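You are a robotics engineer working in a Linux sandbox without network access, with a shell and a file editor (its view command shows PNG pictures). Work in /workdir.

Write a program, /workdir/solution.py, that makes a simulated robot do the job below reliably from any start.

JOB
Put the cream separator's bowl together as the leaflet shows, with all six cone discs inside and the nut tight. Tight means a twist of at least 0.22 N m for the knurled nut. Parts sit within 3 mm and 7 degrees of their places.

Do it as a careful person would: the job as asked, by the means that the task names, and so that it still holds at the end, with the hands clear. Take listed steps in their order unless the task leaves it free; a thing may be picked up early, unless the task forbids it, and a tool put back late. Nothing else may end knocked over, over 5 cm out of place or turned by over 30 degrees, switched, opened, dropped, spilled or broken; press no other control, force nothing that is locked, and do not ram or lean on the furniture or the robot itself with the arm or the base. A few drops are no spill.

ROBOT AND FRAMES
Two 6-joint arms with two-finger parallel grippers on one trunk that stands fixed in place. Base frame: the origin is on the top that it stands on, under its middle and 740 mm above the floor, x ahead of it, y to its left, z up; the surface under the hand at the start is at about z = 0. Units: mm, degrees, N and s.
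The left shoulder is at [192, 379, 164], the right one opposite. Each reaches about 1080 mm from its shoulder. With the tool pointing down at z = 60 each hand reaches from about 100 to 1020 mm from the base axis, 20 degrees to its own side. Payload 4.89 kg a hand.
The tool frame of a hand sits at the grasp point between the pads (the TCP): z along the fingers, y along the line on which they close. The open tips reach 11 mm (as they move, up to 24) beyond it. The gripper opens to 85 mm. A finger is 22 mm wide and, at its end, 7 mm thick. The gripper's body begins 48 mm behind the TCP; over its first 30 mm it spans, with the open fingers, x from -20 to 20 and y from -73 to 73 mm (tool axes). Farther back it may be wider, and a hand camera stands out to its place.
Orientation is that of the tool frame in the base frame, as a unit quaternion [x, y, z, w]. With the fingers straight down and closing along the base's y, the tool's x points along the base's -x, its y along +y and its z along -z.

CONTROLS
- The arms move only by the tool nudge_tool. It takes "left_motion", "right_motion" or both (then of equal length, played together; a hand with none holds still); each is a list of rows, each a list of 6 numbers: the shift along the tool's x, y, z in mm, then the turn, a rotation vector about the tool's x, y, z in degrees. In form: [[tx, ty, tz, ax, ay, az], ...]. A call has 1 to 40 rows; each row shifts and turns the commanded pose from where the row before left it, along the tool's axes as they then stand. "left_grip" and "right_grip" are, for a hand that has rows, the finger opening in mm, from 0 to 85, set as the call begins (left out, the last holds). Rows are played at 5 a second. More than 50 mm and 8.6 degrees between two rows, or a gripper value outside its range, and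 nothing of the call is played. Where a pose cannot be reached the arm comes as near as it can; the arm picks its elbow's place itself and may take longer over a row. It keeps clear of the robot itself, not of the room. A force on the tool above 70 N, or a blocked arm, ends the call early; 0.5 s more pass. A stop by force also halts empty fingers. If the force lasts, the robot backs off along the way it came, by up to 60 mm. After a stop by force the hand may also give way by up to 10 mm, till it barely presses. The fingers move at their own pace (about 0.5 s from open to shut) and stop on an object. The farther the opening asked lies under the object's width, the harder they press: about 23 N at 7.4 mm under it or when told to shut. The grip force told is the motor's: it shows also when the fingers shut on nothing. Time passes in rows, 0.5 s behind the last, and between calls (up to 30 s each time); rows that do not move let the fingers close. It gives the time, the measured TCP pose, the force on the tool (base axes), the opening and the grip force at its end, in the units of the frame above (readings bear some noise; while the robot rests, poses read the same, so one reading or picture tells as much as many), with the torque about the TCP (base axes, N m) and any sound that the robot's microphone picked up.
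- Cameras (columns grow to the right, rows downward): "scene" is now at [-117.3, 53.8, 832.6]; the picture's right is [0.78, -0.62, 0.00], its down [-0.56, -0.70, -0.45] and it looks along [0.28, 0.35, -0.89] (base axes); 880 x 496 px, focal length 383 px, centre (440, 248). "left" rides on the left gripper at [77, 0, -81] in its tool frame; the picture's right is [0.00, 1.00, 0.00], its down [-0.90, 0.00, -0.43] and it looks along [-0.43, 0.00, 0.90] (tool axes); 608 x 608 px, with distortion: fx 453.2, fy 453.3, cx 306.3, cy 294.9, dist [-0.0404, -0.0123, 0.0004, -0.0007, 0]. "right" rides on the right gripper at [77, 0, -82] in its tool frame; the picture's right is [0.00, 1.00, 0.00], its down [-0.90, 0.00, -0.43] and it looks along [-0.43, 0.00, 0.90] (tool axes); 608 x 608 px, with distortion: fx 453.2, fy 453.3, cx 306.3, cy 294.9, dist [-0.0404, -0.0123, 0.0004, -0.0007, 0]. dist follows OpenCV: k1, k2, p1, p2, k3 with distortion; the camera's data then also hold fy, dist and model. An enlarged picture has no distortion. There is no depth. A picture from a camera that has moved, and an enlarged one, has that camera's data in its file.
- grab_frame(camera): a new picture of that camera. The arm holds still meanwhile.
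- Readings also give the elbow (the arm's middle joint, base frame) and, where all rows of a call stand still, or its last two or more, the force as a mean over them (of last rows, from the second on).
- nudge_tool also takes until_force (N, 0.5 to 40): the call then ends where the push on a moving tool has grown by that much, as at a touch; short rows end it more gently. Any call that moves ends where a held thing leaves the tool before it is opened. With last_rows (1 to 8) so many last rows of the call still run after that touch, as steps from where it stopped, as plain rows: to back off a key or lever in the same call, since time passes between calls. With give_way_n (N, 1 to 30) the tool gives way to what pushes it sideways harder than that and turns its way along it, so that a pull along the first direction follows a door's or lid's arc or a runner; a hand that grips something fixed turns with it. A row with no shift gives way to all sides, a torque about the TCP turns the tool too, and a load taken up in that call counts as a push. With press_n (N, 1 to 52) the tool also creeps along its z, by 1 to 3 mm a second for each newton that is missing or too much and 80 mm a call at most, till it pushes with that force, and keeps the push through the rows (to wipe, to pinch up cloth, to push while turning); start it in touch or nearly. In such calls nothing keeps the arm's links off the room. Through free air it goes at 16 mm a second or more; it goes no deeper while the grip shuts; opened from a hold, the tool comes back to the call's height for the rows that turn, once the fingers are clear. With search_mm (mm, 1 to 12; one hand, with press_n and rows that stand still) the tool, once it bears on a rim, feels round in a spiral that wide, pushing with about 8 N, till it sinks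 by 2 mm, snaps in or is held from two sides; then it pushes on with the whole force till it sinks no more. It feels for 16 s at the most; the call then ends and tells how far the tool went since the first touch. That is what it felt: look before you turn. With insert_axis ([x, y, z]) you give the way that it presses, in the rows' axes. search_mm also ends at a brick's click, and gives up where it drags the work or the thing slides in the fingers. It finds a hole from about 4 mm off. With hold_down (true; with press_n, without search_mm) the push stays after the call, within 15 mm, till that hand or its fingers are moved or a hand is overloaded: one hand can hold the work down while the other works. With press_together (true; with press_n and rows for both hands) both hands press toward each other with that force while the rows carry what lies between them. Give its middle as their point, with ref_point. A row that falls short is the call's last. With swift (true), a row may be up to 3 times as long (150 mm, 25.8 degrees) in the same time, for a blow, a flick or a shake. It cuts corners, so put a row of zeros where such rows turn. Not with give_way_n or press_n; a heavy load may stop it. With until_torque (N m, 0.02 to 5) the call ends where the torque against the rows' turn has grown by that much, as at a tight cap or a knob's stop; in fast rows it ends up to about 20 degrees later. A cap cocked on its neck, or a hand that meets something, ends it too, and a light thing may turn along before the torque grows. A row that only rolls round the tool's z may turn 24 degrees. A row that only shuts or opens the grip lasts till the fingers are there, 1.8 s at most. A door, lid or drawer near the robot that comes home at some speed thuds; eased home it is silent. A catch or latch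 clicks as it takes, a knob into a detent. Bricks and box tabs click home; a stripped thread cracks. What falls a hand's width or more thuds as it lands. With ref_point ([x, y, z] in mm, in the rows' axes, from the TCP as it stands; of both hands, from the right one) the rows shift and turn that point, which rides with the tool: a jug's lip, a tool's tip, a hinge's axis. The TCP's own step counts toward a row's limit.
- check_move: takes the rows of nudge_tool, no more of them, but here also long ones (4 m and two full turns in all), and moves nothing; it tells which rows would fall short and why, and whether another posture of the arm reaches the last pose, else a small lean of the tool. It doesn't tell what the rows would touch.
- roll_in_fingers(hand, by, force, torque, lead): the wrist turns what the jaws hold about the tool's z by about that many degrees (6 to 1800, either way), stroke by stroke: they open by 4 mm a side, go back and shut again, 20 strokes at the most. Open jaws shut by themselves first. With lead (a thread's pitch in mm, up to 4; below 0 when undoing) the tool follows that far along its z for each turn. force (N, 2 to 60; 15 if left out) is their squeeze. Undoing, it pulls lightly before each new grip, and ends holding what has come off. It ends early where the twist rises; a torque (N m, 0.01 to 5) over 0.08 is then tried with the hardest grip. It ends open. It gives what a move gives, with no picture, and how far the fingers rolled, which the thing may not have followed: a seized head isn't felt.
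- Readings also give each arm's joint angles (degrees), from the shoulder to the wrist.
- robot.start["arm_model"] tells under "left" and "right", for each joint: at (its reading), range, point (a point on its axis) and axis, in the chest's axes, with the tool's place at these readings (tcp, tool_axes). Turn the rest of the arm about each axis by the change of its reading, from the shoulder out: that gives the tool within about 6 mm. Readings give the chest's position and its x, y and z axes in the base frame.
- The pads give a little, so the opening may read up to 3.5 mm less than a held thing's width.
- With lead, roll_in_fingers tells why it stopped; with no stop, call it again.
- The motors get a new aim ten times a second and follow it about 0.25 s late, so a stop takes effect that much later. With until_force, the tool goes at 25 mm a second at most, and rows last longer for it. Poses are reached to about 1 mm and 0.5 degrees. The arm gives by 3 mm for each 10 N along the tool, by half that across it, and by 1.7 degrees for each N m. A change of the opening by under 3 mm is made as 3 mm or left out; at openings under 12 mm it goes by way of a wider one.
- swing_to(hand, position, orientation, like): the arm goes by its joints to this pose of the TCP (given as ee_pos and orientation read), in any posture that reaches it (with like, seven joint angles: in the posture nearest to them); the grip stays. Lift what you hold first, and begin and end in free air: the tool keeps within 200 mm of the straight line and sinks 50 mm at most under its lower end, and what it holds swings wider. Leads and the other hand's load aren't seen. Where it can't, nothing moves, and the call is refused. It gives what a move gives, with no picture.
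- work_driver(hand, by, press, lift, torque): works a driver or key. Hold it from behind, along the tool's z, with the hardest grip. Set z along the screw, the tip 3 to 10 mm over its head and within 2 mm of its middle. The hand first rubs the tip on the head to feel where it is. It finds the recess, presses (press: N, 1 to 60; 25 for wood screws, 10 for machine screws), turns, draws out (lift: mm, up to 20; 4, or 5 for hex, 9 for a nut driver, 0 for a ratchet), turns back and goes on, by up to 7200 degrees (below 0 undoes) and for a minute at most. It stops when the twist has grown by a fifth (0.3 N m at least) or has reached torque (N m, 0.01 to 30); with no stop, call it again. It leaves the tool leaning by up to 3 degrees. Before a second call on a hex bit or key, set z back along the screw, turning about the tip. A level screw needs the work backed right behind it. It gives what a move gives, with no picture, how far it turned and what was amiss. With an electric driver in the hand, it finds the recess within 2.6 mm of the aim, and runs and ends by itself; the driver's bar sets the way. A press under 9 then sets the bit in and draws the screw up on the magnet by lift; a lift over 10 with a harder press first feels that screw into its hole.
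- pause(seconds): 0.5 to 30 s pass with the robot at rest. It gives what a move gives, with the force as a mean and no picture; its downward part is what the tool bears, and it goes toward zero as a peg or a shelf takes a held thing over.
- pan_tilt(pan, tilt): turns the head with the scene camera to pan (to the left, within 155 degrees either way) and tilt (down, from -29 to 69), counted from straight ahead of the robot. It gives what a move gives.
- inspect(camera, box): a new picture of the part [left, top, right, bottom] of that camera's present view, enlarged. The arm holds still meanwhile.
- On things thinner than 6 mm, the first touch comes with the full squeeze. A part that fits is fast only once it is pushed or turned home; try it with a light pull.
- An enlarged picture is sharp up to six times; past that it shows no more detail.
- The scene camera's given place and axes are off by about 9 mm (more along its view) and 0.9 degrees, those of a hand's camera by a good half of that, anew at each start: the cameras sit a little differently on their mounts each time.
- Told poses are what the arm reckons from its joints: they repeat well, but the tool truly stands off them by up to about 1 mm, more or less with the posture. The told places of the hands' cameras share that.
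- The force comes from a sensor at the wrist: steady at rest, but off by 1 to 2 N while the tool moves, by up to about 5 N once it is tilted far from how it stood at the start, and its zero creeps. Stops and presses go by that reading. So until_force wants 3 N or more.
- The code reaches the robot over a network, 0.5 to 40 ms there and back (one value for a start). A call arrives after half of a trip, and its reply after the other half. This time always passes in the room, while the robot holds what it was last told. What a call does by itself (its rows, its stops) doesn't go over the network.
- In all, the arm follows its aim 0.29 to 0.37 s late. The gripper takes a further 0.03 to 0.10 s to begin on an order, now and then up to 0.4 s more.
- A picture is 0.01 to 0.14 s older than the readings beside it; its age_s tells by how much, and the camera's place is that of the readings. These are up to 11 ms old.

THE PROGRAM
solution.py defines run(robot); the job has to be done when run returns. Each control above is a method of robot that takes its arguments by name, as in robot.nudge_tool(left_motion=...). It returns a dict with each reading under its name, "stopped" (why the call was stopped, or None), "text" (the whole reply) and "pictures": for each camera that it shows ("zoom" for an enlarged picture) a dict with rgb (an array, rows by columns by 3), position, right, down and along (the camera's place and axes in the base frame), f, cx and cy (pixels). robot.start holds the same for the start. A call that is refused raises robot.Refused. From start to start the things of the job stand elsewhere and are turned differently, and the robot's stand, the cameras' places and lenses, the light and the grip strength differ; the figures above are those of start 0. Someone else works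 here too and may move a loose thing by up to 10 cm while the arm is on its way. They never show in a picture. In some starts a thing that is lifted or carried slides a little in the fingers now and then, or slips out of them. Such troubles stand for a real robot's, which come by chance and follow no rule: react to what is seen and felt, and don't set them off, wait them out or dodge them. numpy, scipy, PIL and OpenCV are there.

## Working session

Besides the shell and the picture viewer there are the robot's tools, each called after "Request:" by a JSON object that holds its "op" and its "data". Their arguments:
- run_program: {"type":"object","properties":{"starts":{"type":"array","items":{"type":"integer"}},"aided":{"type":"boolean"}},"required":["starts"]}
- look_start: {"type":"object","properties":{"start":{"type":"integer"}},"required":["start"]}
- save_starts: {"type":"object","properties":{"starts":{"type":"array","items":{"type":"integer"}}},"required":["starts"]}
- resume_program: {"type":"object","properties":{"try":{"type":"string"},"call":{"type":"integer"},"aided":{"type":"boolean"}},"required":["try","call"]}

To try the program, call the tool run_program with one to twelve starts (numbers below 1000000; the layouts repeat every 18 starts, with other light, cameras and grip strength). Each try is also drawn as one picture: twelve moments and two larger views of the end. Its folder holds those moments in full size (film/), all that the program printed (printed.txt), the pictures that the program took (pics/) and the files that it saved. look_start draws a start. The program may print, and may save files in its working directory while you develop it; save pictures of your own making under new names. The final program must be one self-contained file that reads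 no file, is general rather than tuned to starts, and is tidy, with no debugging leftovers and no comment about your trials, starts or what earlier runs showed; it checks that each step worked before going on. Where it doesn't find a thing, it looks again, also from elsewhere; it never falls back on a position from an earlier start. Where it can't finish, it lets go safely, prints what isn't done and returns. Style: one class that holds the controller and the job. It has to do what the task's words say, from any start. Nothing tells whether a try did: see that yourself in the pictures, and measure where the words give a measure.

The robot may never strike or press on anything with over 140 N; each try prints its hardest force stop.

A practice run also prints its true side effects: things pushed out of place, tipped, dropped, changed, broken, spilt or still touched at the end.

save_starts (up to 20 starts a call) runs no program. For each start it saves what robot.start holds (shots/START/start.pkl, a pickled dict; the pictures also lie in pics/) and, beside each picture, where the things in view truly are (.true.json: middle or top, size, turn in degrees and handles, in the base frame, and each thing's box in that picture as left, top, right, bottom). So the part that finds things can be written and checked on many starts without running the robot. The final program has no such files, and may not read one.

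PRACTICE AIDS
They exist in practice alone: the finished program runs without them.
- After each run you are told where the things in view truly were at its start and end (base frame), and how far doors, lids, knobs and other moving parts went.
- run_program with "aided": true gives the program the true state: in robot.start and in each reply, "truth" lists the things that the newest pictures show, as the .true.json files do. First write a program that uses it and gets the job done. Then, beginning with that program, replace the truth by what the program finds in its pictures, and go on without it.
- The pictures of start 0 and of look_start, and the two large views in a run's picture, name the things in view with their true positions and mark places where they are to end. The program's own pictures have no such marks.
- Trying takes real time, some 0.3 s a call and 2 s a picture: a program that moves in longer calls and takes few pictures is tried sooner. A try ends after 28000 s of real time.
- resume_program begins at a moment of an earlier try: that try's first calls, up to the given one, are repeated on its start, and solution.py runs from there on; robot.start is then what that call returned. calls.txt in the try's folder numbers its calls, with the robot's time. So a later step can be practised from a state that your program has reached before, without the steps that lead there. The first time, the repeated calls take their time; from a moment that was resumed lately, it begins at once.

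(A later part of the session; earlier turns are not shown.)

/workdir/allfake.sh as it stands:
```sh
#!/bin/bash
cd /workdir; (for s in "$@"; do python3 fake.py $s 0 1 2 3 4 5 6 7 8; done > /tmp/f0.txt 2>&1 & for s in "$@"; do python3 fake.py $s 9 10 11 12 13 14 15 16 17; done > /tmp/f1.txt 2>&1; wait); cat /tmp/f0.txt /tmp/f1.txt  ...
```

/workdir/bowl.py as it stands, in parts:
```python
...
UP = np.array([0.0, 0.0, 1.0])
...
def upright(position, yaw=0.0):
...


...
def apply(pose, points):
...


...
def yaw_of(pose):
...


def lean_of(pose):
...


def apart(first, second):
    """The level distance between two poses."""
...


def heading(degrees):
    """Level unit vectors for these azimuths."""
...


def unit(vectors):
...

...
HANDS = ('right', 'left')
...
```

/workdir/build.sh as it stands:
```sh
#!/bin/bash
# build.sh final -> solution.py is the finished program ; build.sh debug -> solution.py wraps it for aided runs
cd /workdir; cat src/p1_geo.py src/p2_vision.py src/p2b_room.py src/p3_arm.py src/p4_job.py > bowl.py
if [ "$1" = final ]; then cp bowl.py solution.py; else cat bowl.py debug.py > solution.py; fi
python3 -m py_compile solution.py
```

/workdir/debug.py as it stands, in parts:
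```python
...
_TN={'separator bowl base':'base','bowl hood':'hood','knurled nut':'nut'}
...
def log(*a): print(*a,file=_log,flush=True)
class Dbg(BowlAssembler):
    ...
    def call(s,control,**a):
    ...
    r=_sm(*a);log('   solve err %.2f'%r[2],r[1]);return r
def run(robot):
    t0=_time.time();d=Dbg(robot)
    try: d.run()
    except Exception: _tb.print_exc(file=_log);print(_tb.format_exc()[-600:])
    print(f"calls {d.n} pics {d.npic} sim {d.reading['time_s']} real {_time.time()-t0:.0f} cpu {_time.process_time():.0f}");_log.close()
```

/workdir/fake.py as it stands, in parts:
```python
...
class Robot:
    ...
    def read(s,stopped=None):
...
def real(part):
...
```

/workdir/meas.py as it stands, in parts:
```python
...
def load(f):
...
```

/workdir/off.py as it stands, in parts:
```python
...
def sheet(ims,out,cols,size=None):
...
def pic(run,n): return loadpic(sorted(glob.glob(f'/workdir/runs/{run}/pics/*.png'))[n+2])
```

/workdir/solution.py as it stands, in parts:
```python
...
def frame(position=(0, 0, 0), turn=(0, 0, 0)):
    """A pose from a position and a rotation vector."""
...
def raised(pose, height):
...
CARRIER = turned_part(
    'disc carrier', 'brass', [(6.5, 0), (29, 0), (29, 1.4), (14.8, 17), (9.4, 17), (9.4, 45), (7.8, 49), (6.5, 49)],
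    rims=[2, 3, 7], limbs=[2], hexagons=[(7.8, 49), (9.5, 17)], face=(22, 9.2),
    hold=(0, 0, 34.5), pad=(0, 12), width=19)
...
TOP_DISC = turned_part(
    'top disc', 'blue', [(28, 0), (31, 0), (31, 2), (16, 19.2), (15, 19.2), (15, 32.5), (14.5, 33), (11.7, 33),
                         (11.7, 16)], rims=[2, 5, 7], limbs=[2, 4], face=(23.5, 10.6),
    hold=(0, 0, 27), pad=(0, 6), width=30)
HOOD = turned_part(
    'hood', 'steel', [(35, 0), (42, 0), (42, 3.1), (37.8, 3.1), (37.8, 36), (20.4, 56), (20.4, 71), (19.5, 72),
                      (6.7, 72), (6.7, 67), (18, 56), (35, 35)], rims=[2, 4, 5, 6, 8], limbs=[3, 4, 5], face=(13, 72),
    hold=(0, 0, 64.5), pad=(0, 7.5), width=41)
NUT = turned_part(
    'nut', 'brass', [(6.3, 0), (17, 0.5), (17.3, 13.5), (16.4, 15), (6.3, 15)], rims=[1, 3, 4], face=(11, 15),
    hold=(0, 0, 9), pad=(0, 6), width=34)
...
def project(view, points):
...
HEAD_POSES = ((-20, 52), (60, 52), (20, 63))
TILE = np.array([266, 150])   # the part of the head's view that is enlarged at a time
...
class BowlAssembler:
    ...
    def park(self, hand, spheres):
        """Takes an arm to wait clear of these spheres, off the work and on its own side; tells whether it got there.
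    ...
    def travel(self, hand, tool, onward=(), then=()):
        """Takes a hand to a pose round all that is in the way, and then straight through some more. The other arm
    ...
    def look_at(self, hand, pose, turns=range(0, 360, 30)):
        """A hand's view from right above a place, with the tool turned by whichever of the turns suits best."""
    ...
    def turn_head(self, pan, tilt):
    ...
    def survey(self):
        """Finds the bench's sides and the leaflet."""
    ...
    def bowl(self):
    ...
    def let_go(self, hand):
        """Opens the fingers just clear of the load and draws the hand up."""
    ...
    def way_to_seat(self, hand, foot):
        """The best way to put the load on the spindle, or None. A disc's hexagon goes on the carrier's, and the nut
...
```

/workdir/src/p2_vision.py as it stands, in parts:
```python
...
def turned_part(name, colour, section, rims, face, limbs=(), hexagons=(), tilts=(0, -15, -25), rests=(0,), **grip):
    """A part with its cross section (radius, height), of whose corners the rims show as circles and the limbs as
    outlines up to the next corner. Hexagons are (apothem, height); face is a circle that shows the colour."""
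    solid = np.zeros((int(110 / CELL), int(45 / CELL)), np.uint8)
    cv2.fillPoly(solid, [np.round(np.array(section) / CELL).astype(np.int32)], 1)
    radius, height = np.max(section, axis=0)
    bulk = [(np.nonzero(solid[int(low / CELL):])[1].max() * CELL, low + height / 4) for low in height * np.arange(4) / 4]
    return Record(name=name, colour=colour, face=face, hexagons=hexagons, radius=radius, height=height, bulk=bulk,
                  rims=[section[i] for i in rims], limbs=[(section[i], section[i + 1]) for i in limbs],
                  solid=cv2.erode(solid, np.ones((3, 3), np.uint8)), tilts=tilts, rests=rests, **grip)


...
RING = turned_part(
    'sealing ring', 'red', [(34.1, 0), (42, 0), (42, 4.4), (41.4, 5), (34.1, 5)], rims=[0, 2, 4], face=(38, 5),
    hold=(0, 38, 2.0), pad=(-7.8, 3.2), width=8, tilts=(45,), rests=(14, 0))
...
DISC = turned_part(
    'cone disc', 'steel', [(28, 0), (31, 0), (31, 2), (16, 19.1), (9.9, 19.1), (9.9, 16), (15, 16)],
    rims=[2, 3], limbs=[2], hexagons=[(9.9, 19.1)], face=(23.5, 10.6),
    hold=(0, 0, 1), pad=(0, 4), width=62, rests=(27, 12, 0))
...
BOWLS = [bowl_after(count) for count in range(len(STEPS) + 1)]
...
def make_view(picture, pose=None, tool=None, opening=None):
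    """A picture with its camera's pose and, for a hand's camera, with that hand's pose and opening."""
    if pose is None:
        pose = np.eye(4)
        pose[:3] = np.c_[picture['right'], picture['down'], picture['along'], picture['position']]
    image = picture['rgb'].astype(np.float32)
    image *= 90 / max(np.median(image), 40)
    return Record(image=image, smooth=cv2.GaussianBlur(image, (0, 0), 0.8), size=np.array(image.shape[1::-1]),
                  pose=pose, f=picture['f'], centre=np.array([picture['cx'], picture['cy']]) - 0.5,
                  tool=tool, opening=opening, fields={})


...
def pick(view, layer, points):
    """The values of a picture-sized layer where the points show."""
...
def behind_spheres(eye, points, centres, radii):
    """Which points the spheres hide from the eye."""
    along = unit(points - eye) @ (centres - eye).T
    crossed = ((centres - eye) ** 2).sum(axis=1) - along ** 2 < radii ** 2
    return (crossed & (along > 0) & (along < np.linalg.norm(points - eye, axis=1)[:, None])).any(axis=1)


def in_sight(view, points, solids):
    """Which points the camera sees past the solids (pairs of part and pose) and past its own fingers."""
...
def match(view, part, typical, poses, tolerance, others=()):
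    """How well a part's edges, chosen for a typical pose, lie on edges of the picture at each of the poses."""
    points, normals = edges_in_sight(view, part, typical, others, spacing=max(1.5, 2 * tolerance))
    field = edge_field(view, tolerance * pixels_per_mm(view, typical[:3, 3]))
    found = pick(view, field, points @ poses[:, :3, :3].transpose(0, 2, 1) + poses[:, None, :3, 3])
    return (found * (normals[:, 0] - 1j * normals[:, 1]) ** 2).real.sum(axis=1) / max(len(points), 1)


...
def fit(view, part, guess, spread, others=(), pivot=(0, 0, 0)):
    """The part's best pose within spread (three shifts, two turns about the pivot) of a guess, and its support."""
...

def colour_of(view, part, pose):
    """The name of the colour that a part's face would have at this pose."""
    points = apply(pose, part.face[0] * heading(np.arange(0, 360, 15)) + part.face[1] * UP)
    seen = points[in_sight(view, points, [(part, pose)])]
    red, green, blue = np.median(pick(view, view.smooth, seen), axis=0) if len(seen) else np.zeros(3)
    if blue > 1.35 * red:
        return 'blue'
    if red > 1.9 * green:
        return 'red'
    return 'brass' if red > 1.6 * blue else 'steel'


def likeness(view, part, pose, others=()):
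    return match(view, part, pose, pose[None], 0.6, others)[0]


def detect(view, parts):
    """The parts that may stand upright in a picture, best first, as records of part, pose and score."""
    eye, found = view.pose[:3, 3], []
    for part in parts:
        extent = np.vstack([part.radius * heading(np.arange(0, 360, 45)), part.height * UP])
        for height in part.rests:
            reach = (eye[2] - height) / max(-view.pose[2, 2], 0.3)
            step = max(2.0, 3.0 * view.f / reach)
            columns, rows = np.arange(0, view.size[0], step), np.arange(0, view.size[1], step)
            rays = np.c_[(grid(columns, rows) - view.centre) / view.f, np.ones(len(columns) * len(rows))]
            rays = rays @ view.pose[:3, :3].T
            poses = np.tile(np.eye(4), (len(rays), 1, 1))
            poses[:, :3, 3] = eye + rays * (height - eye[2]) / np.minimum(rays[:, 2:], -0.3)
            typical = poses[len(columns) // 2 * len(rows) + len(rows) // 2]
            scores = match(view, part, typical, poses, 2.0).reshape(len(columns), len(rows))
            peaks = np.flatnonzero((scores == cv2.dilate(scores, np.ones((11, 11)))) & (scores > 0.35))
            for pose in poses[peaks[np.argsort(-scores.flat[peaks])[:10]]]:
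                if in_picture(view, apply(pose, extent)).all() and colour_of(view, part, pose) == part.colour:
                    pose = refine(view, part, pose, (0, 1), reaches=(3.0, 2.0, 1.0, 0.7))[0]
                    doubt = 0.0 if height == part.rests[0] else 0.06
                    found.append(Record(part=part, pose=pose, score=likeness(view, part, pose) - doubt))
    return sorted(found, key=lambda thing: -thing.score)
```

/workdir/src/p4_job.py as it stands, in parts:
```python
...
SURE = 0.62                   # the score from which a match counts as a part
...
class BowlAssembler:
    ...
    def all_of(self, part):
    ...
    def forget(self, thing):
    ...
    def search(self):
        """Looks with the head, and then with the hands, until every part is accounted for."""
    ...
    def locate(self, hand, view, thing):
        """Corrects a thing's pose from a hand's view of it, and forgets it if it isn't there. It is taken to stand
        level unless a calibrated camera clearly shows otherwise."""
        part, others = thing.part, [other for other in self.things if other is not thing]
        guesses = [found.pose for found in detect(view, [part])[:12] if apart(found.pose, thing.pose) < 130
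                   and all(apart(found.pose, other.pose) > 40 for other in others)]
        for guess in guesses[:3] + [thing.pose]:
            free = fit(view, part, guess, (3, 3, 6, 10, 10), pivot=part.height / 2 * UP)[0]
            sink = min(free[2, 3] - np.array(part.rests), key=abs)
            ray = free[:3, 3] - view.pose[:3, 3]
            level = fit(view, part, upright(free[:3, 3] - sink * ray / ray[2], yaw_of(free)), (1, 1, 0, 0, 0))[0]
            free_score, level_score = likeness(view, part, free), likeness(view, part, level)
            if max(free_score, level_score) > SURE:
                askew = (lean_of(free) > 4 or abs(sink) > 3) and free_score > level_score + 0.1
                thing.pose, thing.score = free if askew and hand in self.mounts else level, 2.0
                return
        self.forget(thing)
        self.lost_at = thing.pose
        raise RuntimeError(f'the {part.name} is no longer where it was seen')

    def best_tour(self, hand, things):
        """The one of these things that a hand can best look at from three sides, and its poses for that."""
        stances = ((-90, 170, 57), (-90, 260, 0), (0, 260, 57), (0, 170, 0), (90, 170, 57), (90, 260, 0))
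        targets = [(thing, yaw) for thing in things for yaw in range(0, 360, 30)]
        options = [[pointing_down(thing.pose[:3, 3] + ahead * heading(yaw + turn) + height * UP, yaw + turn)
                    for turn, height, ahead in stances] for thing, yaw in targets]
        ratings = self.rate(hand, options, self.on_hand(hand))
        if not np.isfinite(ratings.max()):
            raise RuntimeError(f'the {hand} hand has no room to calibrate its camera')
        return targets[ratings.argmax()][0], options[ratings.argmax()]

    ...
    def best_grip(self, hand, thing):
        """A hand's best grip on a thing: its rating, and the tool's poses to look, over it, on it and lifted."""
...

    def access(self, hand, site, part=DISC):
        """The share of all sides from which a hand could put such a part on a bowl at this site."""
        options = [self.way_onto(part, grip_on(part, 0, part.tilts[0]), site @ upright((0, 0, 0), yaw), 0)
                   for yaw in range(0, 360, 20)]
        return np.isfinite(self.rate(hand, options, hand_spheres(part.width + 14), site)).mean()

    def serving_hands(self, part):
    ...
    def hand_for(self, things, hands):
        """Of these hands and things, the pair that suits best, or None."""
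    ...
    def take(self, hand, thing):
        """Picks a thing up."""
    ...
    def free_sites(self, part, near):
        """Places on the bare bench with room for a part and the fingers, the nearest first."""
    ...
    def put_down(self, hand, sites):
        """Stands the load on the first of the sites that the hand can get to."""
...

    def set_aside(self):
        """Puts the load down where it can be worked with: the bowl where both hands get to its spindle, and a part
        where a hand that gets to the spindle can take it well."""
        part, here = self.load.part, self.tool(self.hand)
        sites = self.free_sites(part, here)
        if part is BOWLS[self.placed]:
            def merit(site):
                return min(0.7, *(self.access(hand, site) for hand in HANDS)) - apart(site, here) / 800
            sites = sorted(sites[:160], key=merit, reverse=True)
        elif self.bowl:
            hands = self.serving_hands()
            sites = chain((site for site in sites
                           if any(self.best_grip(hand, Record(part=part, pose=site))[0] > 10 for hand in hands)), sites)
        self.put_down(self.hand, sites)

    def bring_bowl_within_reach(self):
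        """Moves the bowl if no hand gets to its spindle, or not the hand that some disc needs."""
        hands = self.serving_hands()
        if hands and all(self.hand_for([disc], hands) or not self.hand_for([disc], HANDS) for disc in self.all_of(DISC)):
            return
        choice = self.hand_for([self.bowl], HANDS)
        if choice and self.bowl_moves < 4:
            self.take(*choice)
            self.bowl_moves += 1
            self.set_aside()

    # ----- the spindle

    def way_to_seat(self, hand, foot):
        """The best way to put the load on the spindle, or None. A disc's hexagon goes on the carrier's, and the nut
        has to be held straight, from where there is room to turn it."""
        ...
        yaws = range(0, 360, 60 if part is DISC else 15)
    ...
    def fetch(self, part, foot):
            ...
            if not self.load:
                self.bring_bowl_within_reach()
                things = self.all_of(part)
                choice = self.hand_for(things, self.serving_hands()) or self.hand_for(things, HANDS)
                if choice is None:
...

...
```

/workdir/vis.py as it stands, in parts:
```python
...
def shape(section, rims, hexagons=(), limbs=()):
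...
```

```bash
cd /workdir && show(){ cut -c1-250 runs/028_start$1/log.txt | grep -B$3 -A$4 "^TROUBLE.*$2" ; echo ------; }; show 220 "no longer" 7 14; show 230 "shut on" 8 9 | grep -v "  fit"; grep -c "LOCATE\|LOAD" runs/028_*/log.txt | tr '\n' ' '; grep -h "^LOAD" runs/028_*/log.txt | awk -F'[][]' '{split($2,a," ");split($4,b," ");m=sqrt(a[1]^2+a[2]^2+a[3]^2);r=sqrt(b[1]^2+b[2]^2+b[3]^2); if(m>3||r>3) print}' | cut -c1-170
```

```text
  #98 t238.1 (2) l rows7  [412.4, 314.5, 142.0] [ -4. -13. 133. 119.  90. -86.] F [0.2, -0.3, -0.5] Tz 0.0 w 61.6 20.6  
  #99 t244.6 (8) l rows29  [262.6, 16.8, 142.0] [ 46.  -0. 122. 121.  90.  86.] F [-0.2, -0.5, -0.1] Tz 0.01 w 61.6 20.6  
  #100 pic33 (1) left 
      fit cone disc [263.   17.2 125.9] lean 0.5 sup 0.97 like 0.91
LOAD moved [-0.7 -0.   0.1] [ 0.   0.5 -0. ] cone disc [263.   17.2 125.9] lean 0.5 yaw 140.0 | err [-0.1  0.2  0.5] tilt 0 dyaw 0.0
      fit base [220.1 -19.4   0. ] lean 0.0 sup 0.60 like 0.93
      fit base [220.7 -18.7   0. ] lean 0.0 sup 0.38 like 0.74
TROUBLE the bowl is no longer where it was seen | truth [('separator', [220.0, -19.0, 52.0], 0), ('cone disc', [345.0, 382.0, 36.0], 0), ('cone disc', [413.0, 450.0, 36.0], 0), ('cone disc', [481.0, 518.0, 36.0], 0), ('cone disc', [263.0, 17.0, 135.0
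  #101 t246.4 (2) l rows3  [262.5, 17.1, 190.1] [ 46.  -4. 117. 113.  90.  86.] F [-0.3, -0.4, -0.2] Tz -0.01 w 61.6 20.6  
STEP 3 cone disc call 101
  #102 pic34 (1) scene [348, 224, 614, 374]
NOTE hood(81,112,0)2.00 top(129,11,-0)1.00 nut(297,205,0)1.00 base(208,-26,0)0.83 cone(419,450,27)0.83 cone(473,507,27)0.82 cone(350,380,27)0.80 cone(489,383,27)0.77 cone(557,450,27)0.67 missing []
  #103 t250.6 (5) l rows5  [260.8, -7.0, 142.1] [ 48.   3. 119. 121.  90.  68.] F [0.0, 0.0, 0.1] Tz 0.01 w 61.6 20.4  
  #104 pic35 (1) left 
      fit cone disc [261.2  -6.7 126. ] lean 0.1 sup 0.98 like 0.84
LOAD moved [0. 0. 0.] [ 0.1 -0.   0. ] cone disc [261.2  -6.7 126. ] lean 0.1 yaw 119.8 | err [ 0.2 -0.7  0.6] tilt 0 dyaw -0.2
      fit base [220.2 -19.6   0. ] lean 0.0 sup 0.70 like 0.93
      fit base [220.1 -19.6   0. ] lean 0.0 sup 0.70 like 0.73
BOWL base [220.1 -19.6   0. ] lean 0.0 yaw -9.4 | err [ 0.1 -0.6 -0.5] tilt 0 
   carrier dyaw 0.6
  #105 t252.7 (2) l rows3  [274.9, -8.6, 142.0] [ 47.   4. 118. 121.  90.  58.] F [-0.2, -0.3, 0.0] Tz 0.0 w 61.6 20.4  
  #106 pic36 (1) left 
------
  #45 t103.0 (4) r rows15  [233.5, 387.3, 149.5] [ 64.  47.  53. 102.  75. -86.] F [0.2, -0.2, 0.5] Tz 0.01 w 32.7 0.1  
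  #46 pic20 (1) right 
LOCATE disc carrier [206.5 403.    0. ] lean 0.0 yaw -7.7 | err [ 0.5  1.  -0.5] tilt 0 dyaw -1.7
  #47 t105.3 (2) r rows5  [208.8, 400.9, 96.4] [ 66.  49.  58. 111.  76. -76.] F [0.5, 0.0, 0.8] Tz 0.03 w 32.7 0.0  
  #48 t108.0 (2) r rows2 {'until_force': 5} [208.9, 401.0, 46.9] [ 66.  52.  61. 116.  76. -76.] F [0.3, 0.2, 0.5] Tz 0.03 w 32.7 0.0  
  #49 t109.2 (1) r rows2  [208.9, 400.9, 46.8] [ 66.  52.  61. 116.  76. -76.] F [-0.1, -0.1, 0.6] Tz 0.01 w 0.0 26.6  
TROUBLE the fingers shut on 0 mm, not on the disc carrier | truth [('separator', [315.0, 231.0, 52.0], 0), ('cone disc', [345.0, 382.0, 36.0], 0), ('cone disc', [413.0, 450.0, 36.0], 0), ('cone disc', [481.0, 518.0, 36.0], 0), ('cone disc', [413.0, 3
  #50 t110.5 (1) r rows2  [208.9, 400.9, 46.7] [ 66.  52.  61. 116.  76. -76.] F [0.1, -0.1, 0.8] Tz 0.02 w 11.9 0.0  
  #51 t112.2 (1) r rows5  [209.0, 400.9, 190.5] [ 66.  46.  50.  99.  76. -76.] F [0.2, 0.1, -0.4] Tz 0.0 w 11.9 0.1  
STEP 2 disc carrier call 51
TAKE right disc carrier [206.5 403.    0. ]
  #52 t114.5 (2) r rows3  [230.4, 384.3, 149.9] [ 64.  46.  57. 105.  75. -78.] F [-0.2, 0.0, 0.4] Tz 0.03 w 32.7 0.1  
  #53 pic21 (1) right 
LOCATE disc carrier [190.9 340.2   0. ] lean 0.0 yaw -5.6 | err [-0.1  1.2 -0.5] tilt 0 dyaw 0.4
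------
runs/028_start217/log.txt:34 runs/028_start219/log.txt:38 runs/028_start220/log.txt:41 runs/028_start221/log.txt:39 runs/028_start222/log.txt:0 runs/028_start223/log.txt:0 runs/028_start224/log.txt:40 runs/028_start225/log.txt:38 runs/028_start228/log.txt:0 runs/028_start230/log.txt:40 runs/028_start232/log.txt:44 runs/028_start233/log.txt:40 LOAD moved [ 3.3 -0.5 -0.3] [-0.8 -2.9  0.3] sealing ring [387.9 278.9 125.6] lean 3.0 yaw -119.8 | err [ 0.   0.  -0.9] tilt 3 
LOAD moved [ 0.8 -2.   8.2] [ 3.3 -0.5  2.3] cone disc [378.5 199.5 133.4] lean 3.5 yaw -102.1 | err [ 1.9 -0.3 -4.1] tilt 8 dyaw -0.1
LOAD moved [ 0.1 -0.3  3.7] [4.5 0.4 0.3] cone disc [359.5 251.7 130. ] lean 4.6 yaw -43.9 | err [ 1.   1.1 -0.5] tilt 5 dyaw 0.1
LOAD moved [-0.  -2.4  9.8] [6.4 4.4 4.4] cone disc [376.8 191.5 135.8] lean 7.7 yaw -99.4 | err [ 1.6  1.  -0.8] tilt 7 dyaw 3.6
LOAD moved [ 0.8 -0.2  0.9] [ 0.7 -2.1 -2.8] cone disc [372.7 244.  126.4] lean 2.3 yaw -47.9 | err [ 0.3  0.1 -0. ] tilt 3 dyaw 0.1
LOAD moved [0.2 3.4 0.1] [ 0.3 -0.3 -0. ] sealing ring [319.   69.1 126.2] lean 0.5 yaw -120.0 | err [ 0.   0.1 -0.3] tilt 1 
LOAD moved [-0.3  0.3  4.9] [ 2.1  0.4 -0. ] cone disc [266.5 186.1 130.9] lean 2.2 yaw 30.2 | err [-0.2 -0.2  0.5] tilt 2 dyaw 0.2
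LOAD moved [ 0.5 -0.  -6.5] [ 0.4  0.3 -0.1] disc carrier [301.3 178.5 119. ] lean 0.7 yaw -104.8 | err [-0.  -0.6 -0.5] tilt 1 dyaw 0.2
LOAD moved [ 4.2 -1.2  0.1] [-0.7 -4.8 -0. ] base [124.8 120.3 126.3] lean 4.7 yaw 19.9 | err [-0.3 -0.5  0.6] tilt 5 
LOAD moved [-4.7 -4.6 -0. ] [-0.1  0.4 -0.1] sealing ring [174.1  26.4 126.2] lean 0.6 yaw 79.7 | err [ 0.1 -0.6 -0.3] tilt 0 
LOAD moved [ 1.9 -0.5 -2.4] [-0.9  0.2 -0. ] hood [381.7 237.7 123.3] lean 0.7 yaw 44.9 | err [-0.5  1.1 -1.7] tilt 1 
LOAD moved [ 0.1  0.7 -5.3] [0.6 0.  0. ] hood [356.5 142.4 120.6] lean 0.6 yaw -75.1 | err [ 0.2 -0.7 -1.4] tilt 1 
LOAD moved [-3.5 -2.4  0. ] [ 0.   0.1 -0.1] sealing ring [233.2 163.7 126.2] lean 0.1 yaw -0.1 | err [ 0.2  1.7 -0.3] tilt 0 
LOAD moved [ 1.7  1.5 -4. ] [-0.1  0.6  0.1] sealing ring [157.2  81.9 121.7] lean 0.5 yaw 60.3 | err [ 0.2  1.  -0.8] tilt 0 
LOAD moved [-0.9  0.5  0.1] [-0.3 -0.3 10.1] disc carrier [ 97.3 183.9 126. ] lean 0.3 yaw 25.2 | err [-0.8  1.  -0.5] tilt 0 dyaw -0.8
LOAD moved [-0.7  0.4 -0.5] [0.1 0.  4.2] cone disc [193.8 159.9 125. ] lean 0.4 yaw 154.3 | err [-0.2 -0.  -0.5] tilt 0 dyaw 0.3
LOAD moved [5.  3.6 1.5] [ 3.5 -4.9 -0. ] hood [203.3 183.5 128. ] lean 6.2 yaw -29.6 | err [-0.5  0.  -0.2] tilt 6 
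LOAD moved [1.4 5.6 1.2] [ 0.1  0.  -0.1] sealing ring [145.6 242.  126.6] lean 0.0 yaw -60.1 | err [0.6 0.  1.1] tilt 0 
LOAD moved [-2.  -0.1  2.5] [-1.5 -0.2  0. ] sealing ring [158.7 259.9 128.7] lean 1.5 yaw 0.0 | err [ 0.7 -0.1  1.2] tilt 1 
LOAD moved [-2.7  0.4  2.7] [-2.2  0.1  0. ] sealing ring [117.2 260.9 128.4] lean 2.1 yaw -0.0 | err [ 0.2 -0.   0.9] tilt 2 
LOAD moved [3.9 0.1 1.2] [-0.2 -0.3 -0. ] sealing ring [123.1 260.2 126.6] lean 0.5 yaw -0.1 | err [0.1 0.2 1.1] tilt 0 
```

```bash
cd /workdir; cat > /tmp/t.py <<'E'
import sys,re,glob;sys.path.insert(0,'/workdir')
from off import *
ims=[]
for run in ('028_start217','028_start232','028_start233'):
    for l in open(f'/workdir/runs/{run}/log.txt'):
        m=re.search(r'pic(\d+) \(\d+\) (left|right)',l)
        if m: n=int(m.group(1))
        if l.startswith('LOCATE sealing'): ims.append(pic(run,n)['rgb'][:,:,::-1]);break
fs=sorted(glob.glob('/workdir/runs/028_start233/pics/*.png'))
ims+=[pic('028_start233',n)['rgb'][:,:,::-1] for n in (20,51,52)]
sheet(ims,'/tmp/a.png',3,500)
E
python3 /tmp/t.py; grep -v "^      fit" runs/028_start233/log.txt | cut -c1-200 | grep -A32 "#203 "
```

```text
  #203 t458.4 (2) l rows7  [177.8, 270.5, 63.0] [ 47.  -4. 142. 103. 119. -34.] F [-0.2, -2.1, -1.0] Tz -0.04 w 22.4 0.1  
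  #204 t460.6 (2) l rows1 {'until_force': 5} [177.8, 270.7, 25.5] [ 47.   4. 144. 112. 119. -34.] F [-0.2, -1.8, -0.5] Tz -0.03 w 22.4 0.0  
  #205 t461.8 (2) l rows2  [177.8, 270.7, 25.5] [ 47.   4. 144. 112. 119. -34.] F [-0.4, -2.2, -0.2] Tz -0.04 w 6.7 34.0  
  #206 t463.6 (3) l rows7  [177.4, 270.5, 150.8] [ 47. -15. 134.  84. 119. -34.] F [-0.1, -1.3, -1.4] Tz -0.03 w 0.0 25.7 row 7 (left hand): the held thing left the tool 
TROUBLE the sealing ring slipped out of the fingers | truth [('separator', [79.0, -160.0, 52.0], 0), ('cone disc', [310.0, 346.0, 36.0], 0), ('cone disc', [378.0, 414.0, 36.0], 0), ('cone disc', [445.
  #207 t464.8 (1) l rows2  [177.5, 270.5, 150.6] [ 47. -15. 134.  84. 119. -34.] F [-0.3, -1.6, -1.3] Tz -0.04 w 12.0 0.0  
  #208 t465.9 (1) l rows2  [177.5, 270.4, 190.4] [ 47. -18. 130.  76. 119. -34.] F [-0.2, -1.6, -1.1] Tz -0.04 w 12.0 0.0  
STEP 1 sealing ring call 208
  #209 pic50 (1) scene [287, 224, 553, 374]
NOTE top(101,137,0)2.00 base(80,-160,0)2.00 nut(-25,105,0)1.00 hood(132,-62,0)1.00 cone(311,347,27)1.00 disc(249,217,0)1.00 cone(378,415,27)1.00 cone(378,278,27)1.00 cone(446,346,27)1.00 seal(123,269,
TAKE left sealing ring [123.4 269.2  14. ]
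  #210 t471.7 (4) l rows7  [181.9, 154.9, 149.0] [ 54.   4. 117.  79. 108. -19.] F [-0.6, -1.4, -1.3] Tz -0.11 w 22.1 0.1  
  #211 pic51 (1) left 
LOCATE sealing ring [148.7 272.6   0. ] lean 0.0 yaw -0.0 | err [-0.3  0.6 -0.5] tilt 0 
  #212 t474.5 (2) l rows8  [186.2, 263.0, 63.2] [ 46.  -2. 141. 103. 119. -34.] F [-0.1, -1.8, -0.9] Tz -0.01 w 22.1 0.1  
  #213 t476.7 (2) l rows1 {'until_force': 5} [186.5, 262.7, 24.8] [ 46.   5. 143. 112. 119. -34.] F [-0.3, -2.1, -0.9] Tz -0.03 w 22.1 0.1  
  #214 t478.1 (2) l rows2  [186.5, 262.7, 24.8] [ 46.   5. 143. 112. 119. -34.] F [-0.2, -1.5, -1.0] Tz -0.04 w 6.4 34.1  
  #215 t480.1 (3) l rows7  [187.0, 262.8, 150.8] [ 46. -13. 133.  84. 119. -34.] F [-0.1, -1.4, -1.2] Tz -0.02 w 6.4 33.9  
PLAN left False [[46, -13, 133, 84, 119, -34], [44, -14, 119, 105, 90, 3], [50, -7, 149, 169, 52, 129]] 0.1s
  #216 t487.6 (11) l rows34  [81.1, -42.4, 152.1] [ 50.  -7. 149. 169.  52. 129.] F [0.9, 1.0, -0.4] Tz -0.08 w 0.0 28.7 row 34 (left hand): the held thing left the tool 
TROUBLE the sealing ring slipped out of the fingers | truth [('separator', [79.0, -160.0, 52.0], 0), ('cone disc', [310.0, 346.0, 36.0], 0), ('cone disc', [378.0, 414.0, 36.0], 0), ('cone disc', [445.
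  #217 t488.8 (1) l rows2  [81.2, -42.4, 152.0] [ 50.  -7. 149. 169.  52. 129.] F [1.4, 1.2, -0.1] Tz -0.12 w 12.0 0.0  
  #218 t489.9 (1) l rows2  [81.2, -42.4, 189.8] [ 50. -14. 146. 158.  52. 129.] F [0.5, 1.0, -0.4] Tz -0.04 w 12.0 0.1  
STEP 1 sealing ring call 218
  #219 pic52 (1) scene [368, 285, 634, 435]
NOTE top(101,137,0)2.00 base(80,-160,0)2.00 nut(-25,105,0)1.00 hood(132,-62,0)1.00 cone(311,347,27)1.00 disc(249,217,0)1.00 cone(378,415,27)1.00 cone(378,278,27)1.00 cone(446,346,27)1.00 cone(444,485,
TROUBLE neither hand can get at the sealing ring | truth [('separator', [79.0, -160.0, 52.0], 0), ('cone disc', [310.0, 346.0, 36.0], 0), ('cone disc', [378.0, 414.0, 36.0], 0), ('cone disc', [445.0, 
  #220 t494.4 (3) l rows2  [81.3, -42.5, 189.8] [ 50. -14. 146. 158.  52. 129.] F [0.9, 0.7, -0.9] Tz -0.08 w 12.0 0.0  
STEP 1 sealing ring call 220
  #221 pan_tilt {'pan': -20, 'tilt': 52} None
  #222 pic53 (1) scene [123, 224, 389, 374]
NOTE top(101,137,0)2.00 base(80,-160,0)2.00 nut(-25,105,0)1.00 hood(132,-62,0)1.00 cone(311,347,27)1.00 disc(249,217,0)1.00 cone(378,415,27)1.00 cone(378,278,27)1.00 cone(446,346,27)1.00 cone(444,485,
  #223 pan_tilt {'pan': 20, 'tilt': 63} None
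```

View /tmp/a.png

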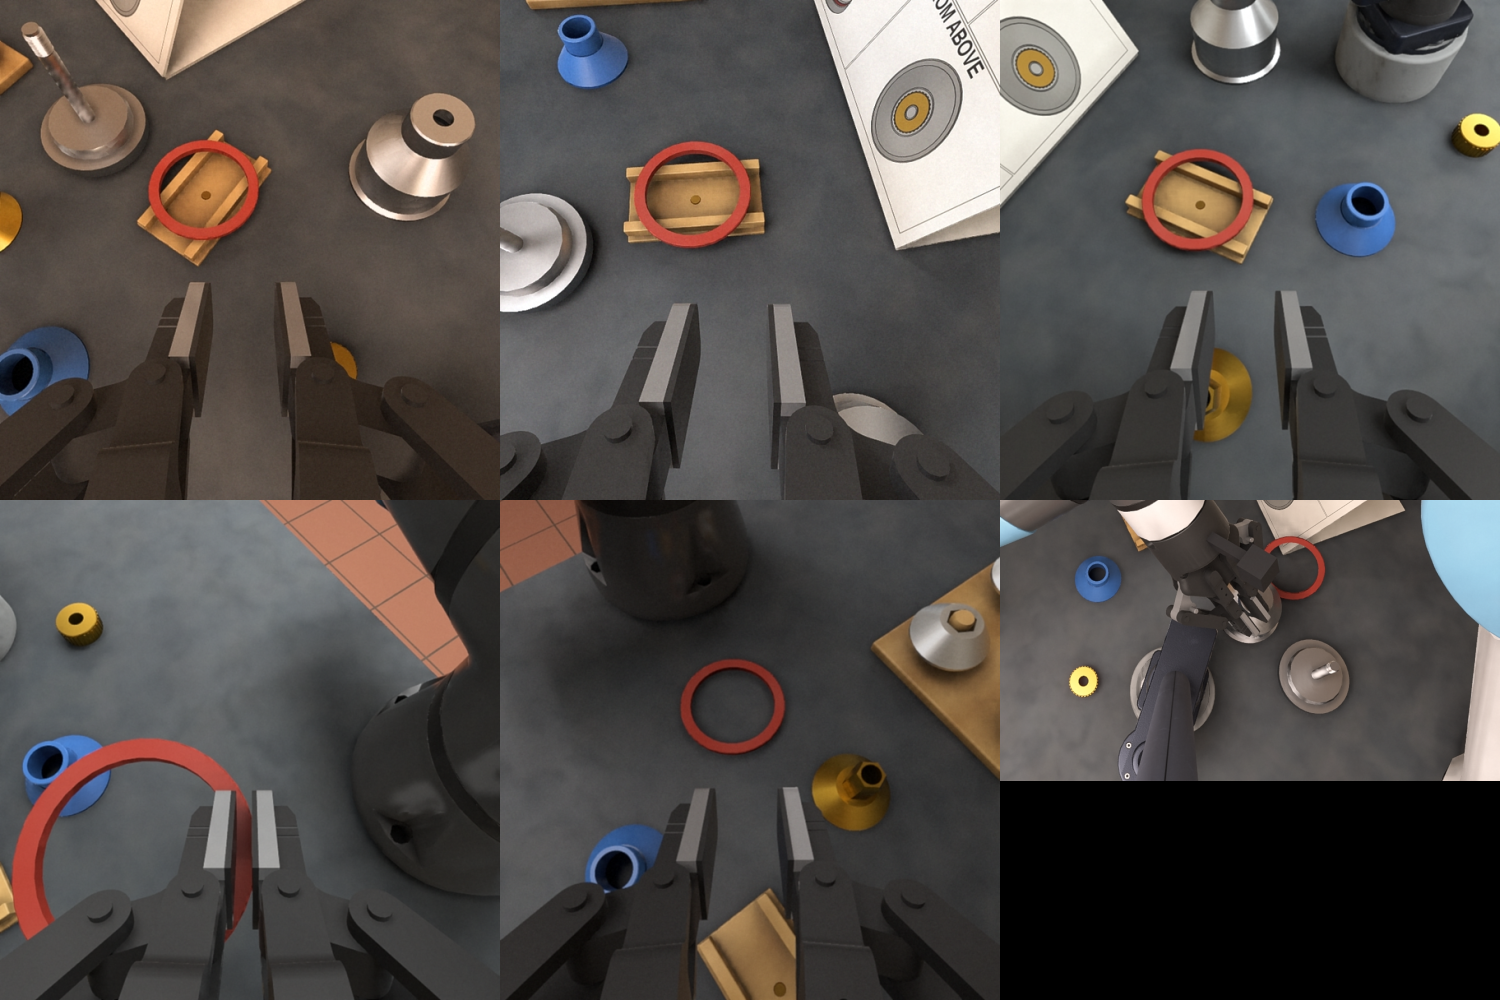

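```bash
cd /workdir && df -h /workdir | tail -1 && python3 - <<'E'
p='src/p2_vision.py';s=open(p).read()
s=s.replace('''    image *= 90 / max(np.median(image), 40)
    return Record(image=image, smooth=cv2.GaussianBlur(image, (0, 0), 0.8), size=np.array(image.shape[1::-1]),
                  pose=pose, f=picture['f'], centre=np.array([picture['cx'], picture['cy']]) - 0.5,
                  tool=tool, opening=opening, fields={})''','''    gain = 90 / max(np.median(image), 40)
    image *= gain
    return Record(image=image, smooth=cv2.GaussianBlur(image, (0, 0), 0.8), size=np.array(image.shape[1::-1]),
                  pose=pose, f=picture['f'], centre=np.array([picture['cx'], picture['cy']]) - 0.5,
                  glare=245 * gain, tool=tool, opening=opening, fields={})''')
s=s.replace('''    along = unit(points - eye) @ (centres - eye).T
    crossed = ((centres - eye) ** 2).sum(axis=1) - along ** 2 < radii ** 2
    return (crossed & (along > 0) & (along < np.linalg.norm(points - eye, axis=1)[:, None])).any(axis=1)''','''    rays, depths, hidden = unit(points - eye), np.linalg.norm(points - eye, axis=1), np.zeros(len(points), bool)
    for centre, radius in zip(centres - eye, radii):
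        along = rays @ centre
        hidden |= (centre @ centre - along ** 2 < radius ** 2) & (along > 0) & (along < depths)
    return hidden''')
s=s.replace('''    found = pick(view, field, points @ poses[:, :3, :3].transpose(0, 2, 1) + poses[:, None, :3, 3])
    return (found * (normals[:, 0] - 1j * normals[:, 1]) ** 2).real.sum(axis=1) / max(len(points), 1)''','''    wanted = (normals[:, 0] - 1j * normals[:, 1]) ** 2 / max(len(points), 1)
    return np.concatenate([pick(view, field, points @ some[:, :3, :3].transpose(0, 2, 1) + some[:, None, :3, 3]) @ wanted
                           for some in np.array_split(poses, 1 + len(poses) // 1000)]).real''')
old=s[s.index("def colour_of(view, part, pose):"):s.index("def likeness(")]
new='''def has_colour(view, part, pose):
    """Whether the picture could show the part's own colour where its face would be. Metal may mirror or glare."""
    points = apply(pose, part.face[0] * heading(np.arange(0, 360, 15)) + part.face[1] * UP)
    seen = points[in_sight(view, points, [(part, pose)])]
    red, green, blue = np.median(pick(view, view.smooth, seen), axis=0) if len(seen) else np.zeros(3)
    return {'blue': blue > 1.25 * red, 'red': red > 1.9 * green, 'steel': 0.75 * blue < red < 2.0 * blue,
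            'brass': 1.7 * blue < red < 1.9 * green or green > view.glare > blue}[part.colour]


'''
s=s.replace(old,new).replace("colour_of(view, part, pose) == part.colour","has_colour(view, part, pose)")
s=s.replace("radius=radius, height=height, bulk=bulk,","radius=radius, height=height, bulk=bulk,\n                  section=np.array(section),")
open(p,'w').write(s)

p='src/p4_job.py';s=open(p).read()
old=s[s.index("        for guess in guesses[:3] + [thing.pose]:"):s.index("    def best_tour(")]
new='''        fits = [fit(view, part, guess, (3, 3, 6, 10, 10), pivot=part.height / 2 * UP) for guess in guesses[:2] + [thing.pose]]
        free = max(fits, key=lambda result: result[1] + likeness(view, part, result[0]))[0]
        sink = min(free[2, 3] - np.array(part.rests), key=abs)
        ray = free[:3, 3] - view.pose[:3, 3]
        level = fit(view, part, upright(free[:3, 3] - sink * ray / ray[2], yaw_of(free)), (1, 1, 0, 0, 0))[0]
        free_score, level_score = likeness(view, part, free), likeness(view, part, level)
        if max(free_score, level_score) < SURE:
            self.forget(thing)
            self.lost_at = thing.pose
            raise RuntimeError(f'the {part.name} is no longer where it was seen')
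        askew = (lean_of(free) > 4 or abs(sink) > 3) and free_score > level_score + 0.1
        thing.pose, thing.score = free if askew and hand in self.mounts else level, 2.0

'''
s=s.replace(old,new)
old=s[s.index("    def set_aside(self):"):s.index("    # ----- the spindle")]
new='''    def set_aside(self):
        """Puts the load down where it can be worked with: the bowl where both hands get to its spindle, and a part
        where a hand that gets to the spindle can take it well."""
        part, here = self.load.part, self.tool(self.hand)
        sites = self.free_sites(part, here)
        if part is BOWLS[self.placed]:
            def merit(site):
                for_ring = min(0.2, max(self.access(hand, site, RING) for hand in HANDS)) if part is BOWLS[0] else 0
                return min(0.7, *(self.access(hand, site, DISC) for hand in HANDS)) + 5 * for_ring - apart(site, here) / 800
            sites = sorted(sites[:160], key=merit, reverse=True)
        elif self.bowl:
            hands = self.serving_hands(part)
            sites = chain((site for site in sites
                           if any(self.best_grip(hand, Record(part=part, pose=site))[0] > 10 for hand in hands)), sites)
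        self.put_down(self.hand, sites)

    def bring_bowl_within_reach(self, part):
        """Moves the bowl if no hand gets this part to its spindle or, once the ring is on, not the hand that some
        disc needs."""
        hands = self.serving_hands(DISC)
        stranded = [disc for disc in self.all_of(DISC) if not self.hand_for([disc], hands) and self.hand_for([disc], HANDS)]
        if self.serving_hands(part) and (part is RING or not stranded):
            return
        choice = self.hand_for([self.bowl], HANDS)
        if choice and self.bowl_moves < 4:
            self.take(*choice)
            self.bowl_moves += 1
            self.set_aside()

'''
s=s.replace(old,new).replace("def access(self, hand, site, part=DISC):","def access(self, hand, site, part):").replace("self.bring_bowl_within_reach()","self.bring_bowl_within_reach(part)").replace("self.hand_for(things, self.serving_hands())","self.hand_for(things, self.serving_hands(part))")
open(p,'w').write(s)
E
time ./allfake.sh 0 | cut -c1-200
```

```text
/dev/vda        252G  3.7G   78G   5% /
1 == L0 seed0 done 11 sim 423 calls 275 cpu 10 ? L:seal L:disc L:c L:c L:c L:c L:c L:c L:top L:hood L:nut []
1 == L1 seed0 done 11 sim 426 calls 281 cpu 26 ? ? L:seal L:disc L:c L:c L:c L:c L:c L:c L:top L:hood L:nut []
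1 == L2 seed0 done 11 sim 401 calls 275 cpu 16 ? ? R:seal R:disc R:c R:c R:c R:c R:c R:c R:top R:hood R:nut []
1 == L3 seed0 done 11 sim 439 calls 288 cpu 14 ? R:seal R:disc R:c R:c R:c R:c L:c L:c L:top L:hood L:nut []
1 Step 1: no clear way for the left hand.
1 == L4 seed0 done 11 sim 481 calls 310 cpu 102 ? ? ? R:base [142. 313.]->[220. -20.] R:seal L:disc L:c L:c L:c L:c L:c L:c L:top L:hood L:nut []
1 == L5 seed0 done 11 sim 428 calls 286 cpu 14 ? L:seal L:disc L:c L:c L:c L:c L:c L:c R:top R:hood R:nut []
1 == L6 seed0 done 11 sim 463 calls 305 cpu 49 ? ? L:seal R:disc R:c R:c L:c L:c L:c L:c R:top R:hood R:nut [  9. 181.]->[ 60. 200.] R:nut []
1 == L7 seed0 done 11 sim 487 calls 303 cpu 21 ? R:seal R:disc R:c R:c L:c L:c L:c L:c R:top R:hood R:nut [24. 94.]->[ 60. 120.] L:nut []
1 == L8 seed0 done 11 sim 475 calls 298 cpu 25 ? L:seal R:base [200. 370.]->[120. 120.] R:disc R:c L:c L:c L:c L:c L:c L:top L:hood L:nut []
1 == L9 seed0 done 11 sim 418 calls 287 cpu 14 ? L:seal L:disc L:c L:c L:c L:c L:c L:c R:top R:hood R:nut []
1 == L10 seed0 done 11 sim 397 calls 272 cpu 16 ? ? R:seal R:disc R:c R:c R:c R:c R:c R:c R:top R:hood R:nut []
1 == L11 seed0 done 11 sim 427 calls 285 cpu 15 R:seal R:disc R:c R:c L:c L:c L:c L:c L:top L:hood R:nut []
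1 == L12 seed0 done 11 sim 428 calls 283 cpu 14 L:seal R:disc R:c L:c L:c L:c L:c L:c L:top L:hood R:nut []
1 == L13 seed0 done 11 sim 450 calls 289 cpu 14 ? R:seal R:disc R:c R:c R:c R:c L:c L:c L:top L:hood L:nut []
1 == L14 seed0 done 11 sim 509 calls 311 cpu 50 ? ? R:seal L:disc L:c L:c L:c L:c L:c L:c L:top L:hood L:nut [ 19. 251.]->[ 60. 120.] L:nut []
1 == L15 seed0 done 11 sim 430 calls 290 cpu 18 ? ? R:seal L:disc L:c L:c L:c L:c L:c L:c L:top R:hood R:nut []
1 == L16 seed0 done 11 sim 500 calls 305 cpu 21 ? ? L:seal R:base [232. 420.]->[120. 180.] R:disc R:c L:c L:c L:c L:c L:c L:top L:hood R:nut []
1 == L17 seed0 done 11 sim 488 calls 300 cpu 19 ? R:seal R:base [157. 283.]->[ 100. -160.] R:disc R:c R:c R:c L:c L:c L:c L:top L:hood L:nut []
real	4m37.790s
user	7m17.785s
sys	0m14.187s
```

```bash
cd /workdir && python3 - <<'E'
p='debug.py';s=open(p).read()
s=s.replace("def run(robot):\n    t0=_time.time();d=Dbg(robot)","""import pickle as _pk,resource as _rs
_mv=make_view;_views=open('views.pkl','wb')
def make_view(p,*a):
    v=_mv(p,*a);_pk.dump(dict(n=D.npic,pose=v.pose,f=v.f,centre=v.centre,tool=v.tool,opening=v.opening,truth=D.truth,step=D.done,load=D.load and (D.load.part.name,D.load.pose)),_views);_views.flush();return v
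def run(robot):
    global D
    t0=_time.time();d=D=Dbg(robot)""").replace("cpu {_time.process_time():.0f}\")","cpu {_time.process_time():.0f} mem {_rs.getrusage(0).ru_maxrss//1024}\")")
open(p,'w').write(s)
E
cat >> off.py <<'E'
import pickle
def metas(run):
    f=open(f'/workdir/runs/{run}/views.pkl','rb');out=[]
    while True:
        try: out.append(pickle.load(f))
        except EOFError: return out
E
cat > exp.py <<'E'
class Dbg(Dbg):
    def run(s):
        s.survey();s.search();rng=np.random.default_rng(int(abs(s.bowl.pose[0,3])*100))
        for part in (TOP_DISC,NUT,CARRIER,DISC,RING,HOOD):
            try:
                hands=s.serving_hands(part);hand,thing=s.hand_for(s.all_of(part),hands) or s.hand_for(s.all_of(part),HANDS)
                s.take(hand,thing);way=s.way_to_seat(hand,20)
                off=rng.uniform(8,part.radius+4) if rng.random()<.6 else rng.uniform(part.radius+6,60)
                s.travel(hand,frame(off*unit(way[0][:3,3]-way[1][:3,3]))@way[1])
                s.let_go(hand)
                s.look_at(hand,raised(s.bowl.pose,70));s.look_at(hand,raised(s.bowl.pose,90),range(60,301,30))
                t=min((t for t in s.truth if _TN.get(t['name'],t['name'])==part.name),key=lambda t:np.hypot(*(t['centre'][:2]-s.bowl.pose[:2,3])),default=None)
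                print(part.name,'off %.0f'%off,t and (np.round(t['centre']-s.bowl.pose[:3,3]).tolist(),t['tilt']))
            except Exception as e: print(part.name,repr(e));s.load=None
        for h in HANDS: s.park(h,(s.bowl.pose[None,:3,3]+200*UP,np.array([250.])))
        for head,view in zip(HEAD_POSES,s.head_views):
            c=project(view,s.bowl.pose[:3,3]);c=(c-TILE/2).clip(0,view.size-TILE).round()
            s.turn_head(*head);make_view(s.call('inspect',camera='scene',box=np.r_[c,c+TILE].astype(int).tolist())['pictures']['zoom'])
E
./build.sh debug; cat exp.py >> solution.py
```

```text
(no output)
```

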